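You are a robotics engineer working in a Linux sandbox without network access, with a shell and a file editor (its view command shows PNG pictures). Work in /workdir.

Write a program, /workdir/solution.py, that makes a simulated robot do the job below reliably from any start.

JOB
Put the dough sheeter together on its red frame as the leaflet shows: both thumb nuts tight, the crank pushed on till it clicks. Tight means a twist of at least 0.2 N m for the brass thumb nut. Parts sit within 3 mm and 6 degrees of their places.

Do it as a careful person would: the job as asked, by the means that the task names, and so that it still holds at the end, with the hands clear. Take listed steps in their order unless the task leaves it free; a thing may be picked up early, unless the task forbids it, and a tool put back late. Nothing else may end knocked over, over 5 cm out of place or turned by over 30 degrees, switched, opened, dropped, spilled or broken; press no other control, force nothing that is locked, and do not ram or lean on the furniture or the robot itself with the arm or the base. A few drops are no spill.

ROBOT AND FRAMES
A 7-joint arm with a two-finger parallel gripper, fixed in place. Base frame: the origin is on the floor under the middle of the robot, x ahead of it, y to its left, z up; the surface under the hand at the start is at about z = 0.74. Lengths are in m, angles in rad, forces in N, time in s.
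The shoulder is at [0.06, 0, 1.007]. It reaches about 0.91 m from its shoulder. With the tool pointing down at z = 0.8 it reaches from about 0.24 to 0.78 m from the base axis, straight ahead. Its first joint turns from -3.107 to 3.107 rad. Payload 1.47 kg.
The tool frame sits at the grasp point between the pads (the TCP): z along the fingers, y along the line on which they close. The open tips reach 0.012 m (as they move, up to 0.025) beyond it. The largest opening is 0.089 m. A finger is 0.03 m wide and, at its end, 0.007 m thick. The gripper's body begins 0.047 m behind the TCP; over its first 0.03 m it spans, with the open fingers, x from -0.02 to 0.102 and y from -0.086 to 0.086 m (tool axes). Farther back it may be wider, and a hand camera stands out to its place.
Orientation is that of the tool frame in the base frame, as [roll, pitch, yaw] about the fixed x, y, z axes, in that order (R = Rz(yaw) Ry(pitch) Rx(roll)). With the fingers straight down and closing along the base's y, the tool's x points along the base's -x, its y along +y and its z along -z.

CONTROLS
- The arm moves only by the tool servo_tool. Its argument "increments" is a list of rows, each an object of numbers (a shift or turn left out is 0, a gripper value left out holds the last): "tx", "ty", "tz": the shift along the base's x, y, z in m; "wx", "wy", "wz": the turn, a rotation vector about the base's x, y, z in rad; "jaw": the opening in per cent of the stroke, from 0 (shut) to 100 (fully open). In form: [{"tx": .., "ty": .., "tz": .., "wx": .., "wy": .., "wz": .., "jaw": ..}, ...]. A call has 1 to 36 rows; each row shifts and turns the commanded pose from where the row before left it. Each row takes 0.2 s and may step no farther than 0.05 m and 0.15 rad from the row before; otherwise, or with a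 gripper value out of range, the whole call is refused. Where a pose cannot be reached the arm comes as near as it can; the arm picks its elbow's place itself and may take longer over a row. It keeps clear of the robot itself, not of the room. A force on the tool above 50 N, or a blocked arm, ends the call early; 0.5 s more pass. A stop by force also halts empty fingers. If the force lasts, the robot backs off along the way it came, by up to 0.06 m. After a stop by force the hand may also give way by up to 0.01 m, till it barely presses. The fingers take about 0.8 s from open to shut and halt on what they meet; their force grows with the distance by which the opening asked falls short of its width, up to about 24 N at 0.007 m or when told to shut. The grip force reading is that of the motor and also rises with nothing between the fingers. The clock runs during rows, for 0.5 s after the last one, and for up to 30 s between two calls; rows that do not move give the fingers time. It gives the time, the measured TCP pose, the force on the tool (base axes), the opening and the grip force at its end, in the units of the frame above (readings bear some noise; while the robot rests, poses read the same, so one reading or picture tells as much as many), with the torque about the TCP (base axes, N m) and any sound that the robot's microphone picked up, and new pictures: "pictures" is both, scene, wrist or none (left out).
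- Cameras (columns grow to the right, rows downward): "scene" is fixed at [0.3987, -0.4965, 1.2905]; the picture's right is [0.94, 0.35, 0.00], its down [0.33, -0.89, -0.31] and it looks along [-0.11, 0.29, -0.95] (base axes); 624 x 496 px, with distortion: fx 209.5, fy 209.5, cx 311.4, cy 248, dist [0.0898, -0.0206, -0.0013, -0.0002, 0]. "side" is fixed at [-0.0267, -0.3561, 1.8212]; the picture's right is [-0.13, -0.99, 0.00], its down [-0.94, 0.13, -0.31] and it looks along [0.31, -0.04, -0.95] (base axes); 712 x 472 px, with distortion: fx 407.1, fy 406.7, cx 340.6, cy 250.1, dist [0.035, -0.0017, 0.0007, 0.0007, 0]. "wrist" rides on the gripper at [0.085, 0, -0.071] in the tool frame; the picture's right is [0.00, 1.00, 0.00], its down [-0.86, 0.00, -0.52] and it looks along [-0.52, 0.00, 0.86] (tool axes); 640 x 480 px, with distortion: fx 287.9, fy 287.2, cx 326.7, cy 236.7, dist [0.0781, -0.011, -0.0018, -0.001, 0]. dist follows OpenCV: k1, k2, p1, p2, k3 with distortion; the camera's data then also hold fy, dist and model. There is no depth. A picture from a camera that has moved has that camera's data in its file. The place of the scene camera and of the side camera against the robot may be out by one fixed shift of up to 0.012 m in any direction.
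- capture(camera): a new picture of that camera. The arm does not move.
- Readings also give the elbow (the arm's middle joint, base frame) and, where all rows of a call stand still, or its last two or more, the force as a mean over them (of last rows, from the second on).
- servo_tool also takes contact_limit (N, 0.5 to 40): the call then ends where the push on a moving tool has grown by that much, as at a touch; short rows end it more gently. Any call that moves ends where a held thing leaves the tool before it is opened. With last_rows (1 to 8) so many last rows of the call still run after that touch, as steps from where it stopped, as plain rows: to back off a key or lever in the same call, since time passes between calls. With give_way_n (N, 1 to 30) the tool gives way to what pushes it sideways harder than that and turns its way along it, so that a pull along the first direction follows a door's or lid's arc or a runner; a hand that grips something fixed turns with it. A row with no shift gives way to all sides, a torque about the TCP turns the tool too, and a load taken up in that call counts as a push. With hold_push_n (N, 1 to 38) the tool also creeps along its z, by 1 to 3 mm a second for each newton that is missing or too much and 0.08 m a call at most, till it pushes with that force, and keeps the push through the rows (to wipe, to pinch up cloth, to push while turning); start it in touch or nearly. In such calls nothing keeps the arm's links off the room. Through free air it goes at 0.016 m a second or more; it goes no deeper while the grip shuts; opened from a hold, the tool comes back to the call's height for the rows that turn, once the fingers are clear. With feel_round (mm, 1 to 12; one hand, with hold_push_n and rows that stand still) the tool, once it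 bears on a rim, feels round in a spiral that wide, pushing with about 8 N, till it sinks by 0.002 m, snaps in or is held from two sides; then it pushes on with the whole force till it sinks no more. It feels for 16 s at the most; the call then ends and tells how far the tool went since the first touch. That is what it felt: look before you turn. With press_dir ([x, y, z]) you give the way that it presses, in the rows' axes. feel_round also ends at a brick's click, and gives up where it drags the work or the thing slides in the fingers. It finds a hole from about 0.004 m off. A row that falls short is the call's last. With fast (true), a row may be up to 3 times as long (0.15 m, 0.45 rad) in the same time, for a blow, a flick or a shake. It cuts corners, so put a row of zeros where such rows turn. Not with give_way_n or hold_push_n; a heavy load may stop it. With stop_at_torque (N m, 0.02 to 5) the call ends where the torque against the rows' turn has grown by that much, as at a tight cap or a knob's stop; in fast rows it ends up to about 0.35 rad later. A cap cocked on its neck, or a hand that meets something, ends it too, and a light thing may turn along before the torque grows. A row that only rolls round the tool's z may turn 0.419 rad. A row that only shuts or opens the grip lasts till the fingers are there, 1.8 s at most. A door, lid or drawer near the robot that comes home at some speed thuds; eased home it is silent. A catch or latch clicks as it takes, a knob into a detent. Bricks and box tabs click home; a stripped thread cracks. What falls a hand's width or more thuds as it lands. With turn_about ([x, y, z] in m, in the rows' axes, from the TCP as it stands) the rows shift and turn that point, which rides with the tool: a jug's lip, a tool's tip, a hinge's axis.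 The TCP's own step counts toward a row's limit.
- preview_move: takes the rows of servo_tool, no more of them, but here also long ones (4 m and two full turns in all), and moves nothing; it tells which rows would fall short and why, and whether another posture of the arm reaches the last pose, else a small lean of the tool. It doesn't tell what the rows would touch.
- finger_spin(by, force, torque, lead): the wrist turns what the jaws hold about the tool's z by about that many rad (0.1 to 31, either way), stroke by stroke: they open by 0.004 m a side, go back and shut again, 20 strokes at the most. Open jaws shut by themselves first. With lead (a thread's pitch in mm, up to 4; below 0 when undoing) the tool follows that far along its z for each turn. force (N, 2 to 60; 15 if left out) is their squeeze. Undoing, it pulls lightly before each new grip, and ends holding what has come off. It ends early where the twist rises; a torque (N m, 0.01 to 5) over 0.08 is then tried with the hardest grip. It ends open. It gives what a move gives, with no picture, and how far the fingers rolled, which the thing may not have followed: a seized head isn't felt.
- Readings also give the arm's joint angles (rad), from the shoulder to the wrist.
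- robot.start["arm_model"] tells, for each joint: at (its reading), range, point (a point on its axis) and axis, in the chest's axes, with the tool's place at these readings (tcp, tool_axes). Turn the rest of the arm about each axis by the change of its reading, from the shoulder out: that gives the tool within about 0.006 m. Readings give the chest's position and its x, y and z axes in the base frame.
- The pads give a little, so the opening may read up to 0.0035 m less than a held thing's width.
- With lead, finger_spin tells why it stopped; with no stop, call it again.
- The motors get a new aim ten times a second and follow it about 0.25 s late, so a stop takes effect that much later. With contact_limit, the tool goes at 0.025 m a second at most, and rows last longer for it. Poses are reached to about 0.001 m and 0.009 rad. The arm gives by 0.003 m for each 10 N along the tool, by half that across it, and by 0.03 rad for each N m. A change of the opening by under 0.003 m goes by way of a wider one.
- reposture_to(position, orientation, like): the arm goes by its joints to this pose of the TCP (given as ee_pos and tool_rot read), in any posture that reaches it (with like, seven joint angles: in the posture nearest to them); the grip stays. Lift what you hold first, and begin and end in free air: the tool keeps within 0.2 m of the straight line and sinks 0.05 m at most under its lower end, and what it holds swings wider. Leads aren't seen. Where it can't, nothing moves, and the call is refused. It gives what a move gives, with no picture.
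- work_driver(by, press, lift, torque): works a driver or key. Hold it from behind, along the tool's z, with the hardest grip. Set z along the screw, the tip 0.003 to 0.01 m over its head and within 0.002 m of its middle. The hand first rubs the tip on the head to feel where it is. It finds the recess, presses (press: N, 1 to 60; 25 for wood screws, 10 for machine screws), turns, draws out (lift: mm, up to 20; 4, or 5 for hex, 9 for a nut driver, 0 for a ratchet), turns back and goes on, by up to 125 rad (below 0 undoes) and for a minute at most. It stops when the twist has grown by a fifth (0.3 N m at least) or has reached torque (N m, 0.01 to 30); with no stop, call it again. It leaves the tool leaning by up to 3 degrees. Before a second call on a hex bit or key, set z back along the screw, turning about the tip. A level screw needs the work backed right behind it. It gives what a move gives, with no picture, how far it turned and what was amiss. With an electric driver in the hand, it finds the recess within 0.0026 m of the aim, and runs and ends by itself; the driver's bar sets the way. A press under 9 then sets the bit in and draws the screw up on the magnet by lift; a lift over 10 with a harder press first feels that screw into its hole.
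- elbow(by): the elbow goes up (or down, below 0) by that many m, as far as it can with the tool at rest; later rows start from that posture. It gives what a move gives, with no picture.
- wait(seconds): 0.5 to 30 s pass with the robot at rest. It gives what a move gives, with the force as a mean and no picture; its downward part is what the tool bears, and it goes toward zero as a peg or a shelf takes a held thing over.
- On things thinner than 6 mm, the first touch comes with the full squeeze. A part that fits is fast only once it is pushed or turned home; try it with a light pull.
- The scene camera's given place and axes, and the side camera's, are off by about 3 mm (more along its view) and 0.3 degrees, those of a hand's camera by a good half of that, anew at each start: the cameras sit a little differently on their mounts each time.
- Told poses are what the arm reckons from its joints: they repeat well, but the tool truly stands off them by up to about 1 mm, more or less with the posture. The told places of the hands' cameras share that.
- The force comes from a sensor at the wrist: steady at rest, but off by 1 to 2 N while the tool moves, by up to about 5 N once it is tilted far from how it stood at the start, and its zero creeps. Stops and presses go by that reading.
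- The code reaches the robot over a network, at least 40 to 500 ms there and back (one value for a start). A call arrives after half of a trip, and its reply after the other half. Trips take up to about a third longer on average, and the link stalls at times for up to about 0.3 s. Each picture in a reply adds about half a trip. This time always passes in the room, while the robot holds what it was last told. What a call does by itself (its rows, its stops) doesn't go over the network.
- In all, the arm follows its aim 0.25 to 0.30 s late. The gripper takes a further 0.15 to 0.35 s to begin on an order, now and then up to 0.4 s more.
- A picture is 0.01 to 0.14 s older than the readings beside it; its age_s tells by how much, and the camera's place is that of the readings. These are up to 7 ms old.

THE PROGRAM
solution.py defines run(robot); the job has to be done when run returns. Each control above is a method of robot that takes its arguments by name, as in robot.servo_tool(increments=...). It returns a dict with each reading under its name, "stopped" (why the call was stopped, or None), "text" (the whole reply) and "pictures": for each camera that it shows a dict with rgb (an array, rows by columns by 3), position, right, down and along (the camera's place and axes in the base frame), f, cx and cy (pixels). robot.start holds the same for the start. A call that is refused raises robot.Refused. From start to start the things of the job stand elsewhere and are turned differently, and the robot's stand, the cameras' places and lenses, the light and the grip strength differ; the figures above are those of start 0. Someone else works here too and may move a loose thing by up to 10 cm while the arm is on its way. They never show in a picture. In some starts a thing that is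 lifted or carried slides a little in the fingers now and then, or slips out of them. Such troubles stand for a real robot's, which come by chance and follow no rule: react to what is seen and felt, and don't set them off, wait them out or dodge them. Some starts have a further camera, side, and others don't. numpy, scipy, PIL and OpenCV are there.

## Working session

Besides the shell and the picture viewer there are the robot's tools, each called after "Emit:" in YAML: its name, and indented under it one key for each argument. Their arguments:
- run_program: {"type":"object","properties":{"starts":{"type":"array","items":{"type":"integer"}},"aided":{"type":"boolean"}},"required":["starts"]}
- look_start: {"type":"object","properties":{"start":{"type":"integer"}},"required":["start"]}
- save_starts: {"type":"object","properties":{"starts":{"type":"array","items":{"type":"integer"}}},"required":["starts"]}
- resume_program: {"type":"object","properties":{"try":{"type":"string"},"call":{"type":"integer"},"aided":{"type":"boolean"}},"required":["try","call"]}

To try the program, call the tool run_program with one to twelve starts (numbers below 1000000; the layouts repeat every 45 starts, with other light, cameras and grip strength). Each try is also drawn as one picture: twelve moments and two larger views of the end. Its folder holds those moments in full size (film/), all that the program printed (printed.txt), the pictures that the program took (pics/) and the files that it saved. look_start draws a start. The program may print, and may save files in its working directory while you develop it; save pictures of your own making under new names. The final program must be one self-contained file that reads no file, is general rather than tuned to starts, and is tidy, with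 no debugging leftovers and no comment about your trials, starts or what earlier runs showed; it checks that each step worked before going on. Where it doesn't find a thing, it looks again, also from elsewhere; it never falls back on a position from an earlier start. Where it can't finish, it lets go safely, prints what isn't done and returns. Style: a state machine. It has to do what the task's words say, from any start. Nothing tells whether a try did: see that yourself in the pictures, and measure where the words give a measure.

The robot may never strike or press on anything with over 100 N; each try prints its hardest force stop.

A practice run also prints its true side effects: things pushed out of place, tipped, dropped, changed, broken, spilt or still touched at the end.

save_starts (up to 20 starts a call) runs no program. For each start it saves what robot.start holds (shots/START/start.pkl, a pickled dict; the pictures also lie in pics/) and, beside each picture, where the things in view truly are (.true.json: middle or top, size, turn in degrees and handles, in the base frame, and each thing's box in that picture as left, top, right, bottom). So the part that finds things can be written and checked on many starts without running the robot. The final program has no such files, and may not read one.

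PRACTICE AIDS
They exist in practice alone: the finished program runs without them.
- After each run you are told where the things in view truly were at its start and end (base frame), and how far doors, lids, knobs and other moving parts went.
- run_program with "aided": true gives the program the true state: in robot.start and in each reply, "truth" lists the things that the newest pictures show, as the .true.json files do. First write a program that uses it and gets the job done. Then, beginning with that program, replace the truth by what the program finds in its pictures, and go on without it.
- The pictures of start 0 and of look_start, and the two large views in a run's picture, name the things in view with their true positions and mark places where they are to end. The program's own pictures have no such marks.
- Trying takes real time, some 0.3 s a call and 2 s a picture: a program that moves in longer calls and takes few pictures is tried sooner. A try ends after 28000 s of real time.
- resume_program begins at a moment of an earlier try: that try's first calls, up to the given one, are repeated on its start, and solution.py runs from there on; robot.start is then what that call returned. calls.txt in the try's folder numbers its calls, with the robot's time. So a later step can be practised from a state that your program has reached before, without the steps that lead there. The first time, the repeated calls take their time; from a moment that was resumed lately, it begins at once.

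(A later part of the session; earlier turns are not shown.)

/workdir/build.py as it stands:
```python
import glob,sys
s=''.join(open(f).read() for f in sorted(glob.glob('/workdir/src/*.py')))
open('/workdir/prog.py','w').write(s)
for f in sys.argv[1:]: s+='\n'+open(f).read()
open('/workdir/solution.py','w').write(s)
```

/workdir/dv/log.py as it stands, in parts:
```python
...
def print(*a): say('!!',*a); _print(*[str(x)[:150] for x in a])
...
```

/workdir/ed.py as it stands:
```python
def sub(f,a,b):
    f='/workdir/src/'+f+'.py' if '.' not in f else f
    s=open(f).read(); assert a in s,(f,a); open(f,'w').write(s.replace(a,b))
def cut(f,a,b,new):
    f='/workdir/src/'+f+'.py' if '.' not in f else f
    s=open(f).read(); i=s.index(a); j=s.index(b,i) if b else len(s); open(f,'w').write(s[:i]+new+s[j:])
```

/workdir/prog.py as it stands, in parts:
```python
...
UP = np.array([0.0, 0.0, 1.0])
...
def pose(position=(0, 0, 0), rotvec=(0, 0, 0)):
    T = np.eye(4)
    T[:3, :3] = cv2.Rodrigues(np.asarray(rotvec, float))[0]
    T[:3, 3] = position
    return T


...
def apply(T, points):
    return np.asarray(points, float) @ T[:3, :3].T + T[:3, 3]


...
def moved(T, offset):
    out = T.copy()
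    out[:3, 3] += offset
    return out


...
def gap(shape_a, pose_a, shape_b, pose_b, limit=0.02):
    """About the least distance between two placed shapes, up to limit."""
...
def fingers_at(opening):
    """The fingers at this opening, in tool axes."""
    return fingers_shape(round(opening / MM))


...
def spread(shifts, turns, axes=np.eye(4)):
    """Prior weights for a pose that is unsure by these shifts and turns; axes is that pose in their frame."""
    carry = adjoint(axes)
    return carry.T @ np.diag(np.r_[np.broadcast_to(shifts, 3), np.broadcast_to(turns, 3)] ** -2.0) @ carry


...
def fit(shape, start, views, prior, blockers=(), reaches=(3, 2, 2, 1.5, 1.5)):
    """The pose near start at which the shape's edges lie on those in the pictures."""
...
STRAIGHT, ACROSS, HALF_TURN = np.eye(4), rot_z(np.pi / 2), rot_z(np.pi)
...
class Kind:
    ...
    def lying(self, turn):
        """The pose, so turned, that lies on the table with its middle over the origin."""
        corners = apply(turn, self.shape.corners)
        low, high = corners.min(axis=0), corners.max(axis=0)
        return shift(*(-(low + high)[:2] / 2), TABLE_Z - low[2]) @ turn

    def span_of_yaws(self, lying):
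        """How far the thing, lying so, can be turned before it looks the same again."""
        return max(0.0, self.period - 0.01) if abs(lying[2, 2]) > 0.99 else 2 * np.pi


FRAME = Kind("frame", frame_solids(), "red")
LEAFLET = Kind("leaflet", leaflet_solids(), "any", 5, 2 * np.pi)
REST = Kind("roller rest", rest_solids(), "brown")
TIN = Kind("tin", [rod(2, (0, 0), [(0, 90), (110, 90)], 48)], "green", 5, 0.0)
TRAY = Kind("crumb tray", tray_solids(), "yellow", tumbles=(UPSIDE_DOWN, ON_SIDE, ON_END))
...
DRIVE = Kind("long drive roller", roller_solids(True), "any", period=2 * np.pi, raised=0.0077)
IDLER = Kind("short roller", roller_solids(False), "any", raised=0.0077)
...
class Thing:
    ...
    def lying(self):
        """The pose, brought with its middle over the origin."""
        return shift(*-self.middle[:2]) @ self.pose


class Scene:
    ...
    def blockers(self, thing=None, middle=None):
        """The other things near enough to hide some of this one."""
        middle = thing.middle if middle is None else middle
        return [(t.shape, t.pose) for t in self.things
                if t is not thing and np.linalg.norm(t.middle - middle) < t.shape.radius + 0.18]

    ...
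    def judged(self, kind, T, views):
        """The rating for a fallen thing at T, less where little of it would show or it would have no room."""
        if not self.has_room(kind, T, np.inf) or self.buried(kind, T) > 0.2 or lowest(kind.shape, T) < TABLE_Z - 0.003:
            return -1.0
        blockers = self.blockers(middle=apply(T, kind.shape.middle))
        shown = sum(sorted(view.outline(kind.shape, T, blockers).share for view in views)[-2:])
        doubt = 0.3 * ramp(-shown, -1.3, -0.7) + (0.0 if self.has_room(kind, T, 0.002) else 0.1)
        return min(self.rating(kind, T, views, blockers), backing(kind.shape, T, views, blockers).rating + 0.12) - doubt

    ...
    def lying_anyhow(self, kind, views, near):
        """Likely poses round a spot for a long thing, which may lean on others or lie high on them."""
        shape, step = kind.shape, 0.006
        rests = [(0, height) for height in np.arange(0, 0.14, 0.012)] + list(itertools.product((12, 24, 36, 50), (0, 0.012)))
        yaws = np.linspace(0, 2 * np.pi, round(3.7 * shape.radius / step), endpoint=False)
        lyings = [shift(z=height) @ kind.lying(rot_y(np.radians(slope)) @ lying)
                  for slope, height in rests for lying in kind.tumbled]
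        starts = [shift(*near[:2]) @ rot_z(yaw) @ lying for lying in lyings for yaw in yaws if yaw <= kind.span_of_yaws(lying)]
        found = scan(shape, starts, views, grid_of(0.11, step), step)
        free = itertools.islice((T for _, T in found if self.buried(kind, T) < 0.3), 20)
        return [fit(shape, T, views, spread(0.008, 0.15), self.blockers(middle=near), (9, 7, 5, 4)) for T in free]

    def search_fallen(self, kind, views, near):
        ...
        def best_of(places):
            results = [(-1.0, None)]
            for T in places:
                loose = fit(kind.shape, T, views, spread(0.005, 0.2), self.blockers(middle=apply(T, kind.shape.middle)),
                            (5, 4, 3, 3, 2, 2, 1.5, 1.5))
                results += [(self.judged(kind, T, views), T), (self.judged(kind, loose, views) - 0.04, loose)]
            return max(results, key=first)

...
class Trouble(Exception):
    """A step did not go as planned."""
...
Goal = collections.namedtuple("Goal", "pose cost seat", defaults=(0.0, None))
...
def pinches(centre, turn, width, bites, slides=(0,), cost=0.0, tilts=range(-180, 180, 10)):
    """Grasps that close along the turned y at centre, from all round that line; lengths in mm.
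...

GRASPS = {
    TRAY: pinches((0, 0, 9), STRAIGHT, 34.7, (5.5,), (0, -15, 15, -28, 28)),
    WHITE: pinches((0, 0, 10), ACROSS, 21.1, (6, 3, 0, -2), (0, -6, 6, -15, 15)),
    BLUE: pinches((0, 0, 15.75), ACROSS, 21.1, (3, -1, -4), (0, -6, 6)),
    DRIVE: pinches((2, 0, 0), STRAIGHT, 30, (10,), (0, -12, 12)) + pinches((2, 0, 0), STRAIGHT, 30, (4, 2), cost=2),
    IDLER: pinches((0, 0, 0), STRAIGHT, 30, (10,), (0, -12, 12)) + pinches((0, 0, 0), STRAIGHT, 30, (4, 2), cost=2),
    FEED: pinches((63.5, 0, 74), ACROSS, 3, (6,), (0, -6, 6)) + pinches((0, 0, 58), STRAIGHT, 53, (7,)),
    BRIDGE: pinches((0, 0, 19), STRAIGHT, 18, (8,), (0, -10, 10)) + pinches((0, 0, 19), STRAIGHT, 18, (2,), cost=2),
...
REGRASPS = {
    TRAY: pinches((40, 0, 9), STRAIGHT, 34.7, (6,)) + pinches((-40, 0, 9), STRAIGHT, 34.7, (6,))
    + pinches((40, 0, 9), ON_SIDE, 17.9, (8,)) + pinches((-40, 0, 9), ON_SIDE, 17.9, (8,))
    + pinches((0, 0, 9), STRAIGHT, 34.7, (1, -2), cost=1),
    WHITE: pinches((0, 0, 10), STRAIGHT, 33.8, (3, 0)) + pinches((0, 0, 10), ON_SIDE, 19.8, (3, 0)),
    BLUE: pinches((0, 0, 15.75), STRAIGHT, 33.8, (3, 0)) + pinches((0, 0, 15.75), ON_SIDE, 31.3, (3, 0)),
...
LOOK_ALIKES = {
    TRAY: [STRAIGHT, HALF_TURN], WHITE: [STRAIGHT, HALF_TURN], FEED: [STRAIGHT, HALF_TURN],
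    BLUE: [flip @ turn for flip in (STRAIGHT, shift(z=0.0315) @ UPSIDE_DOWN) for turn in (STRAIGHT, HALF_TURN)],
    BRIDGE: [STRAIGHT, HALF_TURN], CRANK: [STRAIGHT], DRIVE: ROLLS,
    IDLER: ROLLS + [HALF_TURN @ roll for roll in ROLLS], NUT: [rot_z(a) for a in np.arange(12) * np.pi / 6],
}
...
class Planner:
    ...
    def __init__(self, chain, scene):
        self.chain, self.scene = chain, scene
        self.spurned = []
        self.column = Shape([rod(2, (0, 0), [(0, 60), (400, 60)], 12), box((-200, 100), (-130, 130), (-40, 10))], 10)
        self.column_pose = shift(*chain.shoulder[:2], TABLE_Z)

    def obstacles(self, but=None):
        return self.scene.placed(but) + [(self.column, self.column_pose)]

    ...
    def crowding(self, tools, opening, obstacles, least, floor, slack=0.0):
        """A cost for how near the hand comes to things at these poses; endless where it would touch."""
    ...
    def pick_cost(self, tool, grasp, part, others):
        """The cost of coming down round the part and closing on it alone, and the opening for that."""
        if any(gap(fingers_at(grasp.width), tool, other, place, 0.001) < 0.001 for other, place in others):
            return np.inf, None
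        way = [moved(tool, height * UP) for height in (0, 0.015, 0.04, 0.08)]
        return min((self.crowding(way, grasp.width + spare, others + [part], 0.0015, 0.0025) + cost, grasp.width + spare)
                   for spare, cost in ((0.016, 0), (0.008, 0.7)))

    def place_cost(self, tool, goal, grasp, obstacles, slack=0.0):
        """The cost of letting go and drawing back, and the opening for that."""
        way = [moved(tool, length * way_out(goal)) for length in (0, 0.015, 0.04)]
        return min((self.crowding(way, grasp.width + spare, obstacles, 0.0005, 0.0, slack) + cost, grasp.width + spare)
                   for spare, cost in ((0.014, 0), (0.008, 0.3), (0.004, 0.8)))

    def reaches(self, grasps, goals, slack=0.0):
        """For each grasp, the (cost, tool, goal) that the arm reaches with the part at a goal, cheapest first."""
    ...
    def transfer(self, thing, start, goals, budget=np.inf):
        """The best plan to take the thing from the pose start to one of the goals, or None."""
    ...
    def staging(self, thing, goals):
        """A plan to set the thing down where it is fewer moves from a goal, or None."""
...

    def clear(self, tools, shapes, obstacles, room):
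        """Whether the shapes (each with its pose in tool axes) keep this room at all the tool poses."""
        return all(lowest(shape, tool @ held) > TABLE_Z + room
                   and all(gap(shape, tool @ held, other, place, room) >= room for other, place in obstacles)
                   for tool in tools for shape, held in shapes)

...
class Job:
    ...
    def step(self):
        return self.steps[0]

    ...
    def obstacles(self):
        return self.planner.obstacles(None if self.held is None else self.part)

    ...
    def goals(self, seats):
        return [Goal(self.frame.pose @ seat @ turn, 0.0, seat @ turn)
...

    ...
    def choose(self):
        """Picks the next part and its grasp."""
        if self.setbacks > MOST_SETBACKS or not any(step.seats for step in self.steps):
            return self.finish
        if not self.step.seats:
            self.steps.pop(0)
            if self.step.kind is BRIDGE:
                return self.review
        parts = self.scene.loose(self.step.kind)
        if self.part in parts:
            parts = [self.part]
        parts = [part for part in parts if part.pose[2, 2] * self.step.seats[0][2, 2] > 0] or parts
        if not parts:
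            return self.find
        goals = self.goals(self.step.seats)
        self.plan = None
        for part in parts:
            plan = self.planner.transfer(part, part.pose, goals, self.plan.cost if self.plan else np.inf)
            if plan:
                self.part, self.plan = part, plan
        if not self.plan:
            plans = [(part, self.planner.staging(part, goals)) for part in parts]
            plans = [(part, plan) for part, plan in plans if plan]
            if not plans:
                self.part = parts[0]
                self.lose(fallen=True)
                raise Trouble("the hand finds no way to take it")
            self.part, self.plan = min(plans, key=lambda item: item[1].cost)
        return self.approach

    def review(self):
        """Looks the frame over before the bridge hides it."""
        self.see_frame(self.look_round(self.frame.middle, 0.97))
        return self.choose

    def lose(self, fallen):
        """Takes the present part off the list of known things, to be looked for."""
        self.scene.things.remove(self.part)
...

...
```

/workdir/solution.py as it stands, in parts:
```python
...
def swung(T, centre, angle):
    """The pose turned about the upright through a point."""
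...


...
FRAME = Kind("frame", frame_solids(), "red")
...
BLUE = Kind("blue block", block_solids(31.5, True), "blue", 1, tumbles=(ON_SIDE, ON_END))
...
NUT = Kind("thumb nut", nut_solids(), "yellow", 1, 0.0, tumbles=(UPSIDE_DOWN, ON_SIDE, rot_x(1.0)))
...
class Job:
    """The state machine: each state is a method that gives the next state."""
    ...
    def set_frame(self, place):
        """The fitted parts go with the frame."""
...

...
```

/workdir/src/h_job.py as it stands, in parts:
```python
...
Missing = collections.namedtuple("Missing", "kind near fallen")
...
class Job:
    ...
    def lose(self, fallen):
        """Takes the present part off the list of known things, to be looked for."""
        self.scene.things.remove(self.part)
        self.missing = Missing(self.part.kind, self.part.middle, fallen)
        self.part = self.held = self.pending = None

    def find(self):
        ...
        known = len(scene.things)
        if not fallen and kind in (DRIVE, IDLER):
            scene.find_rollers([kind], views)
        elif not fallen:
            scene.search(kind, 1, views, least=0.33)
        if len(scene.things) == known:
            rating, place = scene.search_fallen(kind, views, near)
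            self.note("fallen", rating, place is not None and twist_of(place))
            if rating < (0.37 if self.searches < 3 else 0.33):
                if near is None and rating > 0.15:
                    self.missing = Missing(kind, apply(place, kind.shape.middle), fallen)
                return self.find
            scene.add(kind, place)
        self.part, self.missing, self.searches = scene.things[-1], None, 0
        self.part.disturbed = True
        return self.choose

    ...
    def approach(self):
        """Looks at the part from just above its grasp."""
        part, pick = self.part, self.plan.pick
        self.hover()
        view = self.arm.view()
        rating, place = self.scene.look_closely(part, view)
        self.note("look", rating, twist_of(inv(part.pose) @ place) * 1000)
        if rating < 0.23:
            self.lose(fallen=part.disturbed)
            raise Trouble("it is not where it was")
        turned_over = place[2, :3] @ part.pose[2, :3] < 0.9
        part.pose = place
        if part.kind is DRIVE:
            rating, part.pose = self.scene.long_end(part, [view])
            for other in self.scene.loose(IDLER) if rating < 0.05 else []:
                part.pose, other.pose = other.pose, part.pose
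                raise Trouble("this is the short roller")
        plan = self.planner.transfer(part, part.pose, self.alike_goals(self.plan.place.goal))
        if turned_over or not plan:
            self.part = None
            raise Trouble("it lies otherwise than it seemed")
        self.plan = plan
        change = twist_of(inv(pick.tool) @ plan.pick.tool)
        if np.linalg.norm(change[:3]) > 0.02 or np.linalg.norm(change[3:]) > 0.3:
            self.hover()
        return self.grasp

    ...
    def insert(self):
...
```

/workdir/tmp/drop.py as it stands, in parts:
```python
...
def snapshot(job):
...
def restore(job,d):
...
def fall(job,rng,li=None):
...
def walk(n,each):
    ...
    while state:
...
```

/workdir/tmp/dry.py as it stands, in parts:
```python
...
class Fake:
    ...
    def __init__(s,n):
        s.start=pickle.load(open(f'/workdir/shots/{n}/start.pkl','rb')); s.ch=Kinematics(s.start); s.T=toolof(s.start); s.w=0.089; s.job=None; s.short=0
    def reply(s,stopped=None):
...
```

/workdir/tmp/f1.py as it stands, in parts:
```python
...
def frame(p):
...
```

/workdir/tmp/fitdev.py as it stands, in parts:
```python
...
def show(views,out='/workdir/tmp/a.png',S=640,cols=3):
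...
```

```bash
cd /workdir; cat > /tmp/e4.py <<'EOF'
import sys; sys.path.insert(0,'/workdir')
from ed import *
sub('e_scene','''        return max(0.0, self.period - 0.01) if abs(lying[2, 2]) > 0.99 else 2 * np.pi
''','''        return max(0.0, self.period - 0.01) if abs(lying[2, 2]) > 0.99 else 2 * np.pi

    def freedom(self, shifts, turns):
        """Prior weights for the thing lying anyhow; a roller's turn about its own axis does not show."""
        return spread(shifts, (0.001 if self in (DRIVE, IDLER) else turns, turns, turns))
''')
sub('e_scene','fit(shape, T, views, spread(0.008, 0.15), self.blockers(middle=near), (9, 7, 5, 4))','fit(shape, T, views, kind.freedom(0.008, 0.15), self.blockers(middle=near), (9, 7, 5, 4))')
sub('e_scene','''                loose = fit(kind.shape, T, views, spread(0.005, 0.2), self.blockers(middle=apply(T, kind.shape.middle)),
                            (5, 4, 3, 3, 2, 2, 1.5, 1.5))
''','''                blockers = self.blockers(middle=apply(T, kind.shape.middle))
                loose = fit(kind.shape, T, views, kind.freedom(0.005, 0.2), blockers, (5, 4, 3, 3, 2, 2, 1.5, 1.5))
''')
sub('g_plan','''    DRIVE: pinches((2, 0, 0), STRAIGHT, 30, (10,), (0, -12, 12)) + pinches((2, 0, 0), STRAIGHT, 30, (4, 2), cost=2),
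    IDLER: pinches((0, 0, 0), STRAIGHT, 30, (10,), (0, -12, 12)) + pinches((0, 0, 0), STRAIGHT, 30, (4, 2), cost=2),
''','''    DRIVE: roller_pinches(2),
    IDLER: roller_pinches(0),
''')
sub('g_plan','''GRASPS = {
    TRAY: pinches((0, 0, 9), STRAIGHT, 34.7, (5.5,)''','''def roller_pinches(middle):
    return [grasp for bites, slides, cost in (((10,), (0, -12, 12), 0), ((10,), (-26, 26), 1.5), ((4, 2), (0, -26, 26), 2))
            for grasp in pinches((middle, 0, 0), STRAIGHT, 30, bites, slides, cost, range(-60, 61, 10))]


GRASPS = {
    TRAY: pinches((0, 0, 9), STRAIGHT, 34.7, (5.5,)''')
sub('h_job','''        self.missing = Missing(self.part.kind, self.part.middle, fallen)
''','''        self.missing = self.missing or Missing(self.part.kind, self.part.middle, fallen)
''')
sub('h_job','''            if rating < (0.37 if self.searches < 3 else 0.33):
''','''            if rating < (0.33 if self.searches < 3 else 0.25):
''')
sub('h_job','''        self.part, self.missing, self.searches = scene.things[-1], None, 0
''','''        self.part = scene.things[-1]
''')
sub('h_job','''        turned_over = place[2, :3] @ part.pose[2, :3] < 0.9
        part.pose = place
''','''        turned_over = place[2, :3] @ part.pose[2, :3] < 0.9
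        part.pose, self.missing, self.searches = place, None, 0
''')
EOF
python3 /tmp/e4.py; sed -n '/    def lose/,/    def hover/p' src/h_job.py; cat tmp/dry.py
```

```text
    def lose(self, fallen):
        """Takes the present part off the list of known things, to be looked for."""
        self.scene.things.remove(self.part)
        self.missing = self.missing or Missing(self.part.kind, self.part.middle, fallen)
        self.part = self.held = self.pending = None

    def find(self):
        """Looks for a part round the spot where it was last, then over the whole table."""
        scene, self.searches = self.scene, self.searches + 1
        kind, near, fallen = self.missing or Missing(self.step.kind, None, False)
        if self.searches > 5:
            print(f"the {kind.name} is nowhere to be seen")
            return self.finish
        if near is not None and self.searches % 2:
            views = self.look_round(near, 0.92 + 0.01 * self.searches)
        else:
            views, near = self.sweep(0.2 * (-1) ** (self.searches // 2)), None
        scene.map_table(views)
        if fallen and near is not None:
            scene.refresh(views, near)
        known = len(scene.things)
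        if not fallen and kind in (DRIVE, IDLER):
            scene.find_rollers([kind], views)
        elif not fallen:
            scene.search(kind, 1, views, least=0.33)
        if len(scene.things) == known:
            rating, place = scene.search_fallen(kind, views, near)
            self.note("fallen", rating, place is not None and twist_of(place))
            if rating < (0.33 if self.searches < 3 else 0.25):
                if near is None and rating > 0.15:
                    self.missing = Missing(kind, apply(place, kind.shape.middle), fallen)
                return self.find
            scene.add(kind, place)
        self.part = scene.things[-1]
        self.part.disturbed = True
        return self.choose

    def hover(self):
# kinematic dry run of the state machine: no physics, perfect vision
from data import *
import prog as S, time, sys
NAMES=dict(frame=FRAME,tray=TRAY,drive=DRIVE,idler=IDLER,white=WHITE,blue=BLUE,table=FEED,bridge=BRIDGE,nut=NUT,crank=CRANK)
class Fake:
    Refused=KeyError
    def __init__(s,n):
        s.start=pickle.load(open(f'/workdir/shots/{n}/start.pkl','rb')); s.ch=Kinematics(s.start); s.T=toolof(s.start); s.w=0.089; s.job=None; s.short=0
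    def reply(s,stopped=None):
        q=s.ch.solve([s.T])[0][0]
        return {'ee_pos':s.T[:3,3].copy(),'tool_rot':Rotation.from_matrix(s.T[:3,:3]).as_euler('xyz'),'joint angles':q,'gripper_width':s.w,'ft_torque':[0,0,s.__dict__.get('tq',0)],'stopped':stopped,'text':'heard: snap','pictures':{}}
    def servo_tool(s,increments,**k):
        for r in increments:
            p=s.T[:3,3]+[r.get(a,0) for a in('tx','ty','tz')]; s.T=pose(rotvec=[r.get(a,0) for a in('wx','wy','wz')])@s.T; s.T[:3,3]=p
            if 'jaw' in r: s.w=r['jaw']*0.00089 or s.job.plan.grasp.width
        q,ok=s.ch.solve([s.T]); s.tq=0.3*('stop_at_torque' in k)
        if not ok[0]:
            F=s.ch.forward(q)[0][0]; e=np.linalg.norm((F-s.T)[:3,3])
            if e>0.008: s.T=F; s.short+=1
        return s.reply()
    def reposture_to(s,position,orientation,like):
        s.T=pose(position); s.T[:3,:3]=Rotation.from_euler('xyz',orientation).as_matrix(); return s.reply()
    def elbow(s,by): return s.reply()
    def finger_spin(s,**k):
        s.T=moved(s.T,(s.job.part.pose[2,3]+NUT_TO_TOOL-s.T[2,3])*UP); return s.reply('rose to the torque')
Arm.view=lambda s:None
class Dry(Job):
    note=lambda *a:None
    def see_held(s,v): s.part.pose=s.arm.tool@s.held
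    def see_frame(s,v): pass
    def check(s): return s.tick_off
    def find(s):
        s.msg.append('LOST'); return None
def layout(n,rng=None):
    r=Fake(n); job=r.job=Dry(r); job.msg=[]
    sc=job.scene=Scene.__new__(Scene); sc.things=[]; sc.log=[]; sc.top=np.zeros(MAP_SIZE[::-1],np.uint8)
    tr=truth(n); xs=[T[0,3] for k,T in tr]
    a,b=((np.array([min(0.29,min(xs)-0.05),-0.62])-MAP_CORNER)/MAP_CELL).astype(int),((np.array([0.95,0.65])-MAP_CORNER)/MAP_CELL).astype(int)
    sc.top[a[1]:b[1],a[0]:b[0]]=1; sc.bare=sc.top.copy()
    for k,T in sorted(tr,key=lambda t:t[0]!='frame'): sc.add(NAMES[k],T)
    job.frame=f=sc.things[0]; job.frame_seen=True
    b=heading(f.middle); u=np.array([np.cos(b),np.sin(b),0])
    for d in np.arange(0.1,0.3,0.005):
        L=moved(shift(*f.middle[:2],TABLE_Z)@rot_z(b),d*u)
        if all(gap(LEAFLET.shape,L,t.shape,t.pose,0.03)>0.024 for t in sc.things): sc.add(LEAFLET,L); break
    R=[t for t in sc.things if t.kind in(DRIVE,IDLER)]
    if len(R)==2:
        c=(R[0].pose[:3,3]+R[1].pose[:3,3])/2; sc.add(REST,shift(*c[:2],TABLE_Z)@rot_z(heading(R[0].pose[:3,0])))
    job.planner=Planner(job.arm.chain,sc)
    sc.look_closely=lambda part,v:(0.5,part.pose)
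    sc.long_end=lambda p,v:(0.5,p.pose)
    return job
def go(job,state,hook=None):
    S.print=lambda *a:job.msg.append('!'+' '.join(map(str,a)))
    while state:
        name=state.__name__
        if hook: state=hook(job,state) or state
        state=job.advance(state)
        if name=='choose' and job.plan and state==job.approach:
            p=job.plan; job.msg.append(f"{job.part.kind.name.split()[0][:3]}{'*' if p.place.goal.seat is None else ''}{p.cost:.1f}/{np.degrees(tilt_of(p.pick.tool)):.0f}/{np.degrees(tilt_of(p.place.tool)):.0f}")
        if job.setbacks>3: break
    return ' '.join(job.msg)
if __name__=='__main__':
    for n in map(int,sys.argv[1:]):
        t=time.time(); job=layout(n); print(n,len(job.scene.things),go(job,job.choose_crank_side),'short',job.arm.robot.short,f'{time.time()-t:.0f}s',flush=True)
```

```bash
cd /workdir; cat > /tmp/e5.py <<'EOF'
import sys; sys.path.insert(0,'/workdir')
from ed import *
sub('h_job','''        self.missing = self.missing or Missing(self.part.kind, self.part.middle, fallen)
''','''        self.missing = Missing(self.part.kind, self.missing.near if self.missing else self.part.middle, fallen)
''')
sub('h_job','''is nowhere to be seen")
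            return self.finish
        if near''','''is nowhere to be seen where the hand can take it")
            return self.finish
        if near''')
cut('h_job','''        goals = self.goals(self.step.seats)
        self.plan = None
''','''    def review(''','''        for planner.squeeze in (0.0, 0.003):
            self.part, self.plan = planner.best_plan(parts, self.goals(self.step.seats))
            if self.plan:
                return self.approach
        self.lose(fallen=True)
        raise Trouble("the hand finds no way to take it")

''')
sub('h_job','''        """Picks the next part and its grasp."""
''','''        """Picks the next part and its grasp; only where nothing else works may the fingers brush its neighbours."""
        planner = self.planner
''')
sub('g_plan','''        self.spurned = []
''','''        self.spurned, self.squeeze = [], 0.0
''')
cut('g_plan','''        if any(gap(fingers_at(grasp.width), tool, other''','''    def place_cost(''','''        if any(gap(fingers_at(grasp.width), tool, other, place, 0.001) < 0.001 - self.squeeze / 3 for other, place in others):
            return np.inf, None
        way = [moved(tool, height * UP) for height in (0, 0.015, 0.04, 0.08)]
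        spares = [(0.016, 0), (0.008, 0.7)] + [(0.004, 1.2)] * (self.squeeze > 0)
        return min((self.crowding(way, grasp.width + spare, others + [part], 0.0015 - self.squeeze, 0.0025) + cost,
                    grasp.width + spare) for spare, cost in spares)

''')
sub('g_plan','''    def clear(self, tools''','''    def best_plan(self, things, goals):
        """The best (thing, plan) to take one of the things to a goal, or else to a spot from which it gets there."""
        best = things[0], None
        for thing in things:
            plan = self.transfer(thing, thing.pose, goals, best[1].cost if best[1] else np.inf)
            best = (thing, plan) if plan else best
        plans = [] if best[1] else [(thing, self.staging(thing, goals)) for thing in things]
        return min([item for item in plans if item[1]], key=lambda item: item[1].cost, default=best)

    def clear(self, tools''')
EOF
python3 /tmp/e5.py; python3 build.py dv/log.py; cd tmp; export OMP_NUM_THREADS=1; sed -i 's/{.\*. if p.place.goal.seat is None else ..}/&{"SQ" if job.planner.squeeze else ""}/' dry.py; sed -i "s/{\"SQ\" if job.planner.squeeze else \"\"}/{'SQ' if job.planner.squeeze else ''}/" dry.py; grep -n SQ dry.py | cut -c1-120; (timeout 570 python3 drop.py 7 0 1 2 3 6 7 > d1.txt 2>&1 &) ; timeout 570 python3 drop.py 7 8 9 10 11 12 13 > d2.txt 2>&1; cat d1.txt d2.txt | awk '{print $3}' | sort | uniq -c; cat d1.txt d2.txt | grep -E "FAIL|SQ|Error" | cut -c1-250
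```

```text
60:            p=job.plan; job.msg.append(f"{job.part.kind.name.split()[0][:3]}{'*' if p.place.goal.seat is None else ''
     36 ok
```

```bash
cd /workdir/tmp; cat d1.txt d2.txt | cut -c1-150; pgrep -fa python
```

```text
0 0 ok   crumb tray L1 lv0 r0.43 gap3frame | cru*18.3/10/10 cru*16.9/40/50 cru*9.4/50/40 cru2.7/0/0 91s
0 1 ok   white block L1 lv0 r0.54 gap5frame | whi*15.6/50/40 whi8.0/40/50 32s
0 2 ok   white block L2 lv0 r0.62 gap3crank | whi*8.7/60/30 whi3.0/0/0 28s
0 3 ok   long drive roller L0 lv0 r0.60 gap16roller | lon2.8/10/10 3s
0 4 ok   blue block L1 lv0 r0.52 gap5block | blu7.8/60/30 4s
0 5 ok   blue block L0 lv0 r0.43 gap17frame | blu1.5/0/0 6s
0 6 ok   short roller L0 lv0 r0.60 gap27leaflet | sho0.1/0/0 6s
0 7 ok   white block L1 lv0 r0.55 gap40crank | whi2.5/0/0 6s
0 8 ok   white block L0 lv0 r0.56 gap39frame | whi*17.9/50/40 whi*10.0/60/30 whi2.7/10/10 116s
0 9 ok   feed table L1 lv0 r0.45 gap4table | fee*13.2/60/30 fee*5.8/40/50 fee0.8/0/0 50s
0 10 ok   feed table L3 lv0 r0.44 gap28frame | fee*6.0/40/50 fee0.9/0/0 7s
0 11 ok   top bridge L0 lv0 r0.72 gap64leaflet | top1.4/10/10 1s
0 12 ok   thumb nut L1 lv0 r0.50 gap23frame | thu*12.9/55/35 thu6.2/50/40 31s
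0 13 ok   thumb nut L1 lv0 r0.44 gap100frame | thu*13.6/55/35 thu6.6/40/50 18s
0 14 ok   crank L2 lv0 r0.60 gap100block | cra*12.6/10/10 cra*11.4/40/50 cra5.8/40/50 15s
1 0 ok   crumb tray L3 lv0 r0.40 gap30crank | cru*11.4/0/0 cru*10.3/50/40 cru3.3/0/0 68s
8 0 ok   crumb tray L0 lv0 r0.41 gap11frame | cru3.9/0/0 2s
8 1 ok   white block L1 lv12 r0.48 gap0frame | whi*18.4/50/40 whi8.4/30/60 26s
8 2 ok   white block L1 lv0 r0.35 gap70block | whi*18.1/30/60 whi*9.2/40/50 whi2.9/0/0 106s
8 3 ok   long drive roller L0 lv0 r0.57 gap25roller | lon2.4/0/12 3s
8 4 ok   blue block L2 lv0 r0.47 gap10nut | blu*6.8/30/60 blu0.6/10/10 22s
8 5 ok   blue block L1 lv12 r0.64 gap0frame | blu*7.9/10/10 blu*6.8/40/50 blu0.9/10/10 87s
8 6 ok   short roller L0 lv0 r0.59 gap12frame | sho3.0/24/0 4s
8 7 ok   white block L3 lv0 r0.47 gap61nut | whi*15.7/30/60 whi8.4/40/50 27s
8 8 ok   white block L1 lv0 r0.46 gap9nut | whi4.2/10/10 5s
8 9 ok   feed table L3 lv0 r0.43 gap49rest | fee*7.0/0/0 fee*5.8/40/50 fee0.8/0/0 40s
8 10 ok   feed table L1 lv0 r0.48 gap6nut | fee*14.4/50/40 fee*8.3/60/30 fee0.8/0/0 34s
8 11 ok   top bridge L0 lv0 r0.65 gap93frame | top0.2/0/0 1s
8 12 ok   thumb nut L0 lv0 r0.46 gap59frame | thu0.2/10/10 2s
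8 13 ok   thumb nut L1 lv0 r0.47 gap100block | thu*13.2/55/35 thu6.3/40/50 16s
8 14 ok   crank L0 lv0 r0.53 gap19roller | cra5.5/50/40 0s
9 0 ok   crumb tray L3 lv0 r0.44 gap35block | cru*9.1/50/40 cru2.9/0/0 10s
9 1 ok   white block L0 lv0 r0.48 gap24block | whi2.2/10/10 10s
9 2 ok   white block L1 lv0 r0.59 gap7bridge | whi*13.1/50/40 whi6.1/40/50 35s
9 3 ok   long drive roller L0 lv0 r0.50 gap3table | lon2.8/10/16 4s
9 4 ok   blue block L0 lv0 r0.51 gap4frame | blu0.7/10/10 5s
```

```bash
cd /workdir/tmp; export OMP_NUM_THREADS=1; cat > pickable.py <<'EOF'
from drop import *
def pickable(job):
    p=job.part; pl=job.planner; k=p.kind; others=pl.obstacles(p)
    grasps=GRASPS[k]+REGRASPS.get(k,[])
    picks=pl.reaches(grasps,[Goal(p.pose@t) for t in LOOK_ALIKES[k]])
    opts=sorted([(c+g.cost,i,tool,goal) for i,(g,row) in enumerate(zip(grasps,picks)) for c,tool,goal in row],key=first)
    for sq in (0.0,0.003):
        pl.squeeze=sq
        for c,i,tool,goal in opts:
            if np.isfinite(pl.pick_cost(tool,grasps[i],(k.shape,goal.pose),others)[0]): pl.squeeze=0; return 'ok' if sq==0 else 'SQ'
    pl.squeeze=0; return 'FAIL'
def each(job,k):
    for j in range(6):
        d=snapshot(job); t=time.time(); head=fall(job,np.random.default_rng([seed,n,k,j])); r=pickable(job); restore(job,d)
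        print(r,n,k,j,head,'%.0fs'%(time.time()-t),flush=True)
seed=int(sys.argv[1])
for n in map(int,sys.argv[2:]): walk(n,each)
EOF
(timeout 280 python3 pickable.py 7 0 1 2 3 6 7 > d1.txt 2>&1 &) ; timeout 280 python3 pickable.py 7 8 9 10 11 12 13 > d2.txt 2>&1; cat d1.txt d2.txt | awk '{print $1}' | sort | uniq -c; cat d1.txt d2.txt | grep -vE "^ok" | cut -c1-250
```

```text
     12 FAIL
      7 SQ
    443 ok
FAIL 0 11 1 top bridge L2 lv0 r0.63 gap19nut 1s
FAIL 0 11 4 top bridge L2 lv0 r0.72 gap32crank 0s
SQ 1 2 2 white block L3 lv0 r0.33 gap4block 0s
FAIL 1 11 2 top bridge L2 lv0 r0.67 gap24leaflet 0s
FAIL 1 11 3 top bridge L2 lv0 r0.69 gap14leaflet 0s
FAIL 1 11 4 top bridge L2 lv0 r0.61 gap-0leaflet 1s
FAIL 1 13 0 thumb nut L3 lv0 r0.40 gap3frame 0s
SQ 1 13 3 thumb nut L0 lv78 r0.46 gap1table 2s
FAIL 2 2 4 white block L3 lv12 r0.40 gap0frame 0s
SQ 2 3 0 long drive roller L0 lv8 r0.52 gap0rest 2s
SQ 2 3 1 long drive roller L0 lv12 r0.41 gap0frame 2s
FAIL 8 12 2 thumb nut L2 lv124 r0.58 gap0bridge 2s
SQ 8 12 3 thumb nut L2 lv12 r0.53 gap0frame 1s
SQ 8 12 4 thumb nut L2 lv78 r0.61 gap1table 1s
FAIL 9 11 1 top bridge L2 lv0 r0.47 gap25frame 0s
FAIL 9 11 3 top bridge L2 lv0 r0.50 gap16nut 1s
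FAIL 9 11 4 top bridge L2 lv0 r0.62 gap53nut 0s
SQ 10 4 0 blue block L2 lv12 r0.58 gap-0tray 1s
FAIL 10 5 3 blue block L2 lv0 r0.50 gap1frame 1s
```

```bash
cd /workdir; cat > dv/cfg39.py <<'EOF'
PDROP={'long drive roller':0.95,'short roller':0.95,'top bridge':0.9,'feed table':0.25,'crumb tray':0.3,'white block':0.0,'blue block':0.0}
STOP=lambda job,state: job.step.kind is NUT
MOVED=[]
_carry=Job.carry
def carry(self):
    if self.part.kind is BLUE and len(self.step.seats)==1 and not MOVED:
        MOVED.append(1); r=np.random.default_rng(int(abs(self.frame.pose[1,3])*1e6))
        if r.random()<0.6:
            a=r.uniform(0,6.28); d=r.uniform(0.03,0.07)
            self.set_frame(moved(swung(self.frame.pose,self.frame.middle,r.uniform(-0.3,0.3)),np.array([d*np.cos(a),d*np.sin(a),0]))); print('TEST FRAME',round(d,3))
    return _carry(self)
Job.carry=carry
EOF
python3 build.py dv/cfg39.py dv/stress.py dv/log.py; python3 -c "
import ast;ast.parse(open('/workdir/solution.py').read())"; cd tmp; OMP_NUM_THREADS=1 python3 dry.py 0 9
```

```text
0 18 cru3.3/0/0 whi1.5/0/0 whi1.9/0/0 lon1.7/10/10 blu0.7/10/10 blu2.0/10/10 sho0.1/0/0 whi2.4/20/20 whi2.5/0/0 fee0.8/0/0 fee1.0/0/0 top2.5/10/10 thu0.2/10/10 thu0.4/10/10 cra4.8/40/50 !the sheeter is put together short 0 85s
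9 18 cru3.7/0/0 whi2.1/10/10 whi3.4/10/10 lon0.7/0/12 blu0.7/10/10 blu1.6/20/20 sho0.1/0/0 whi2.4/20/20 whi2.4/20/20 fee0.8/0/0 fee1.0/0/0 top0.2/0/0 thu0.0/0/0 thu0.4/10/10 cra*6.0/10/10 cra5.8/40/50 !the sheeter is put together short 0 68s
```

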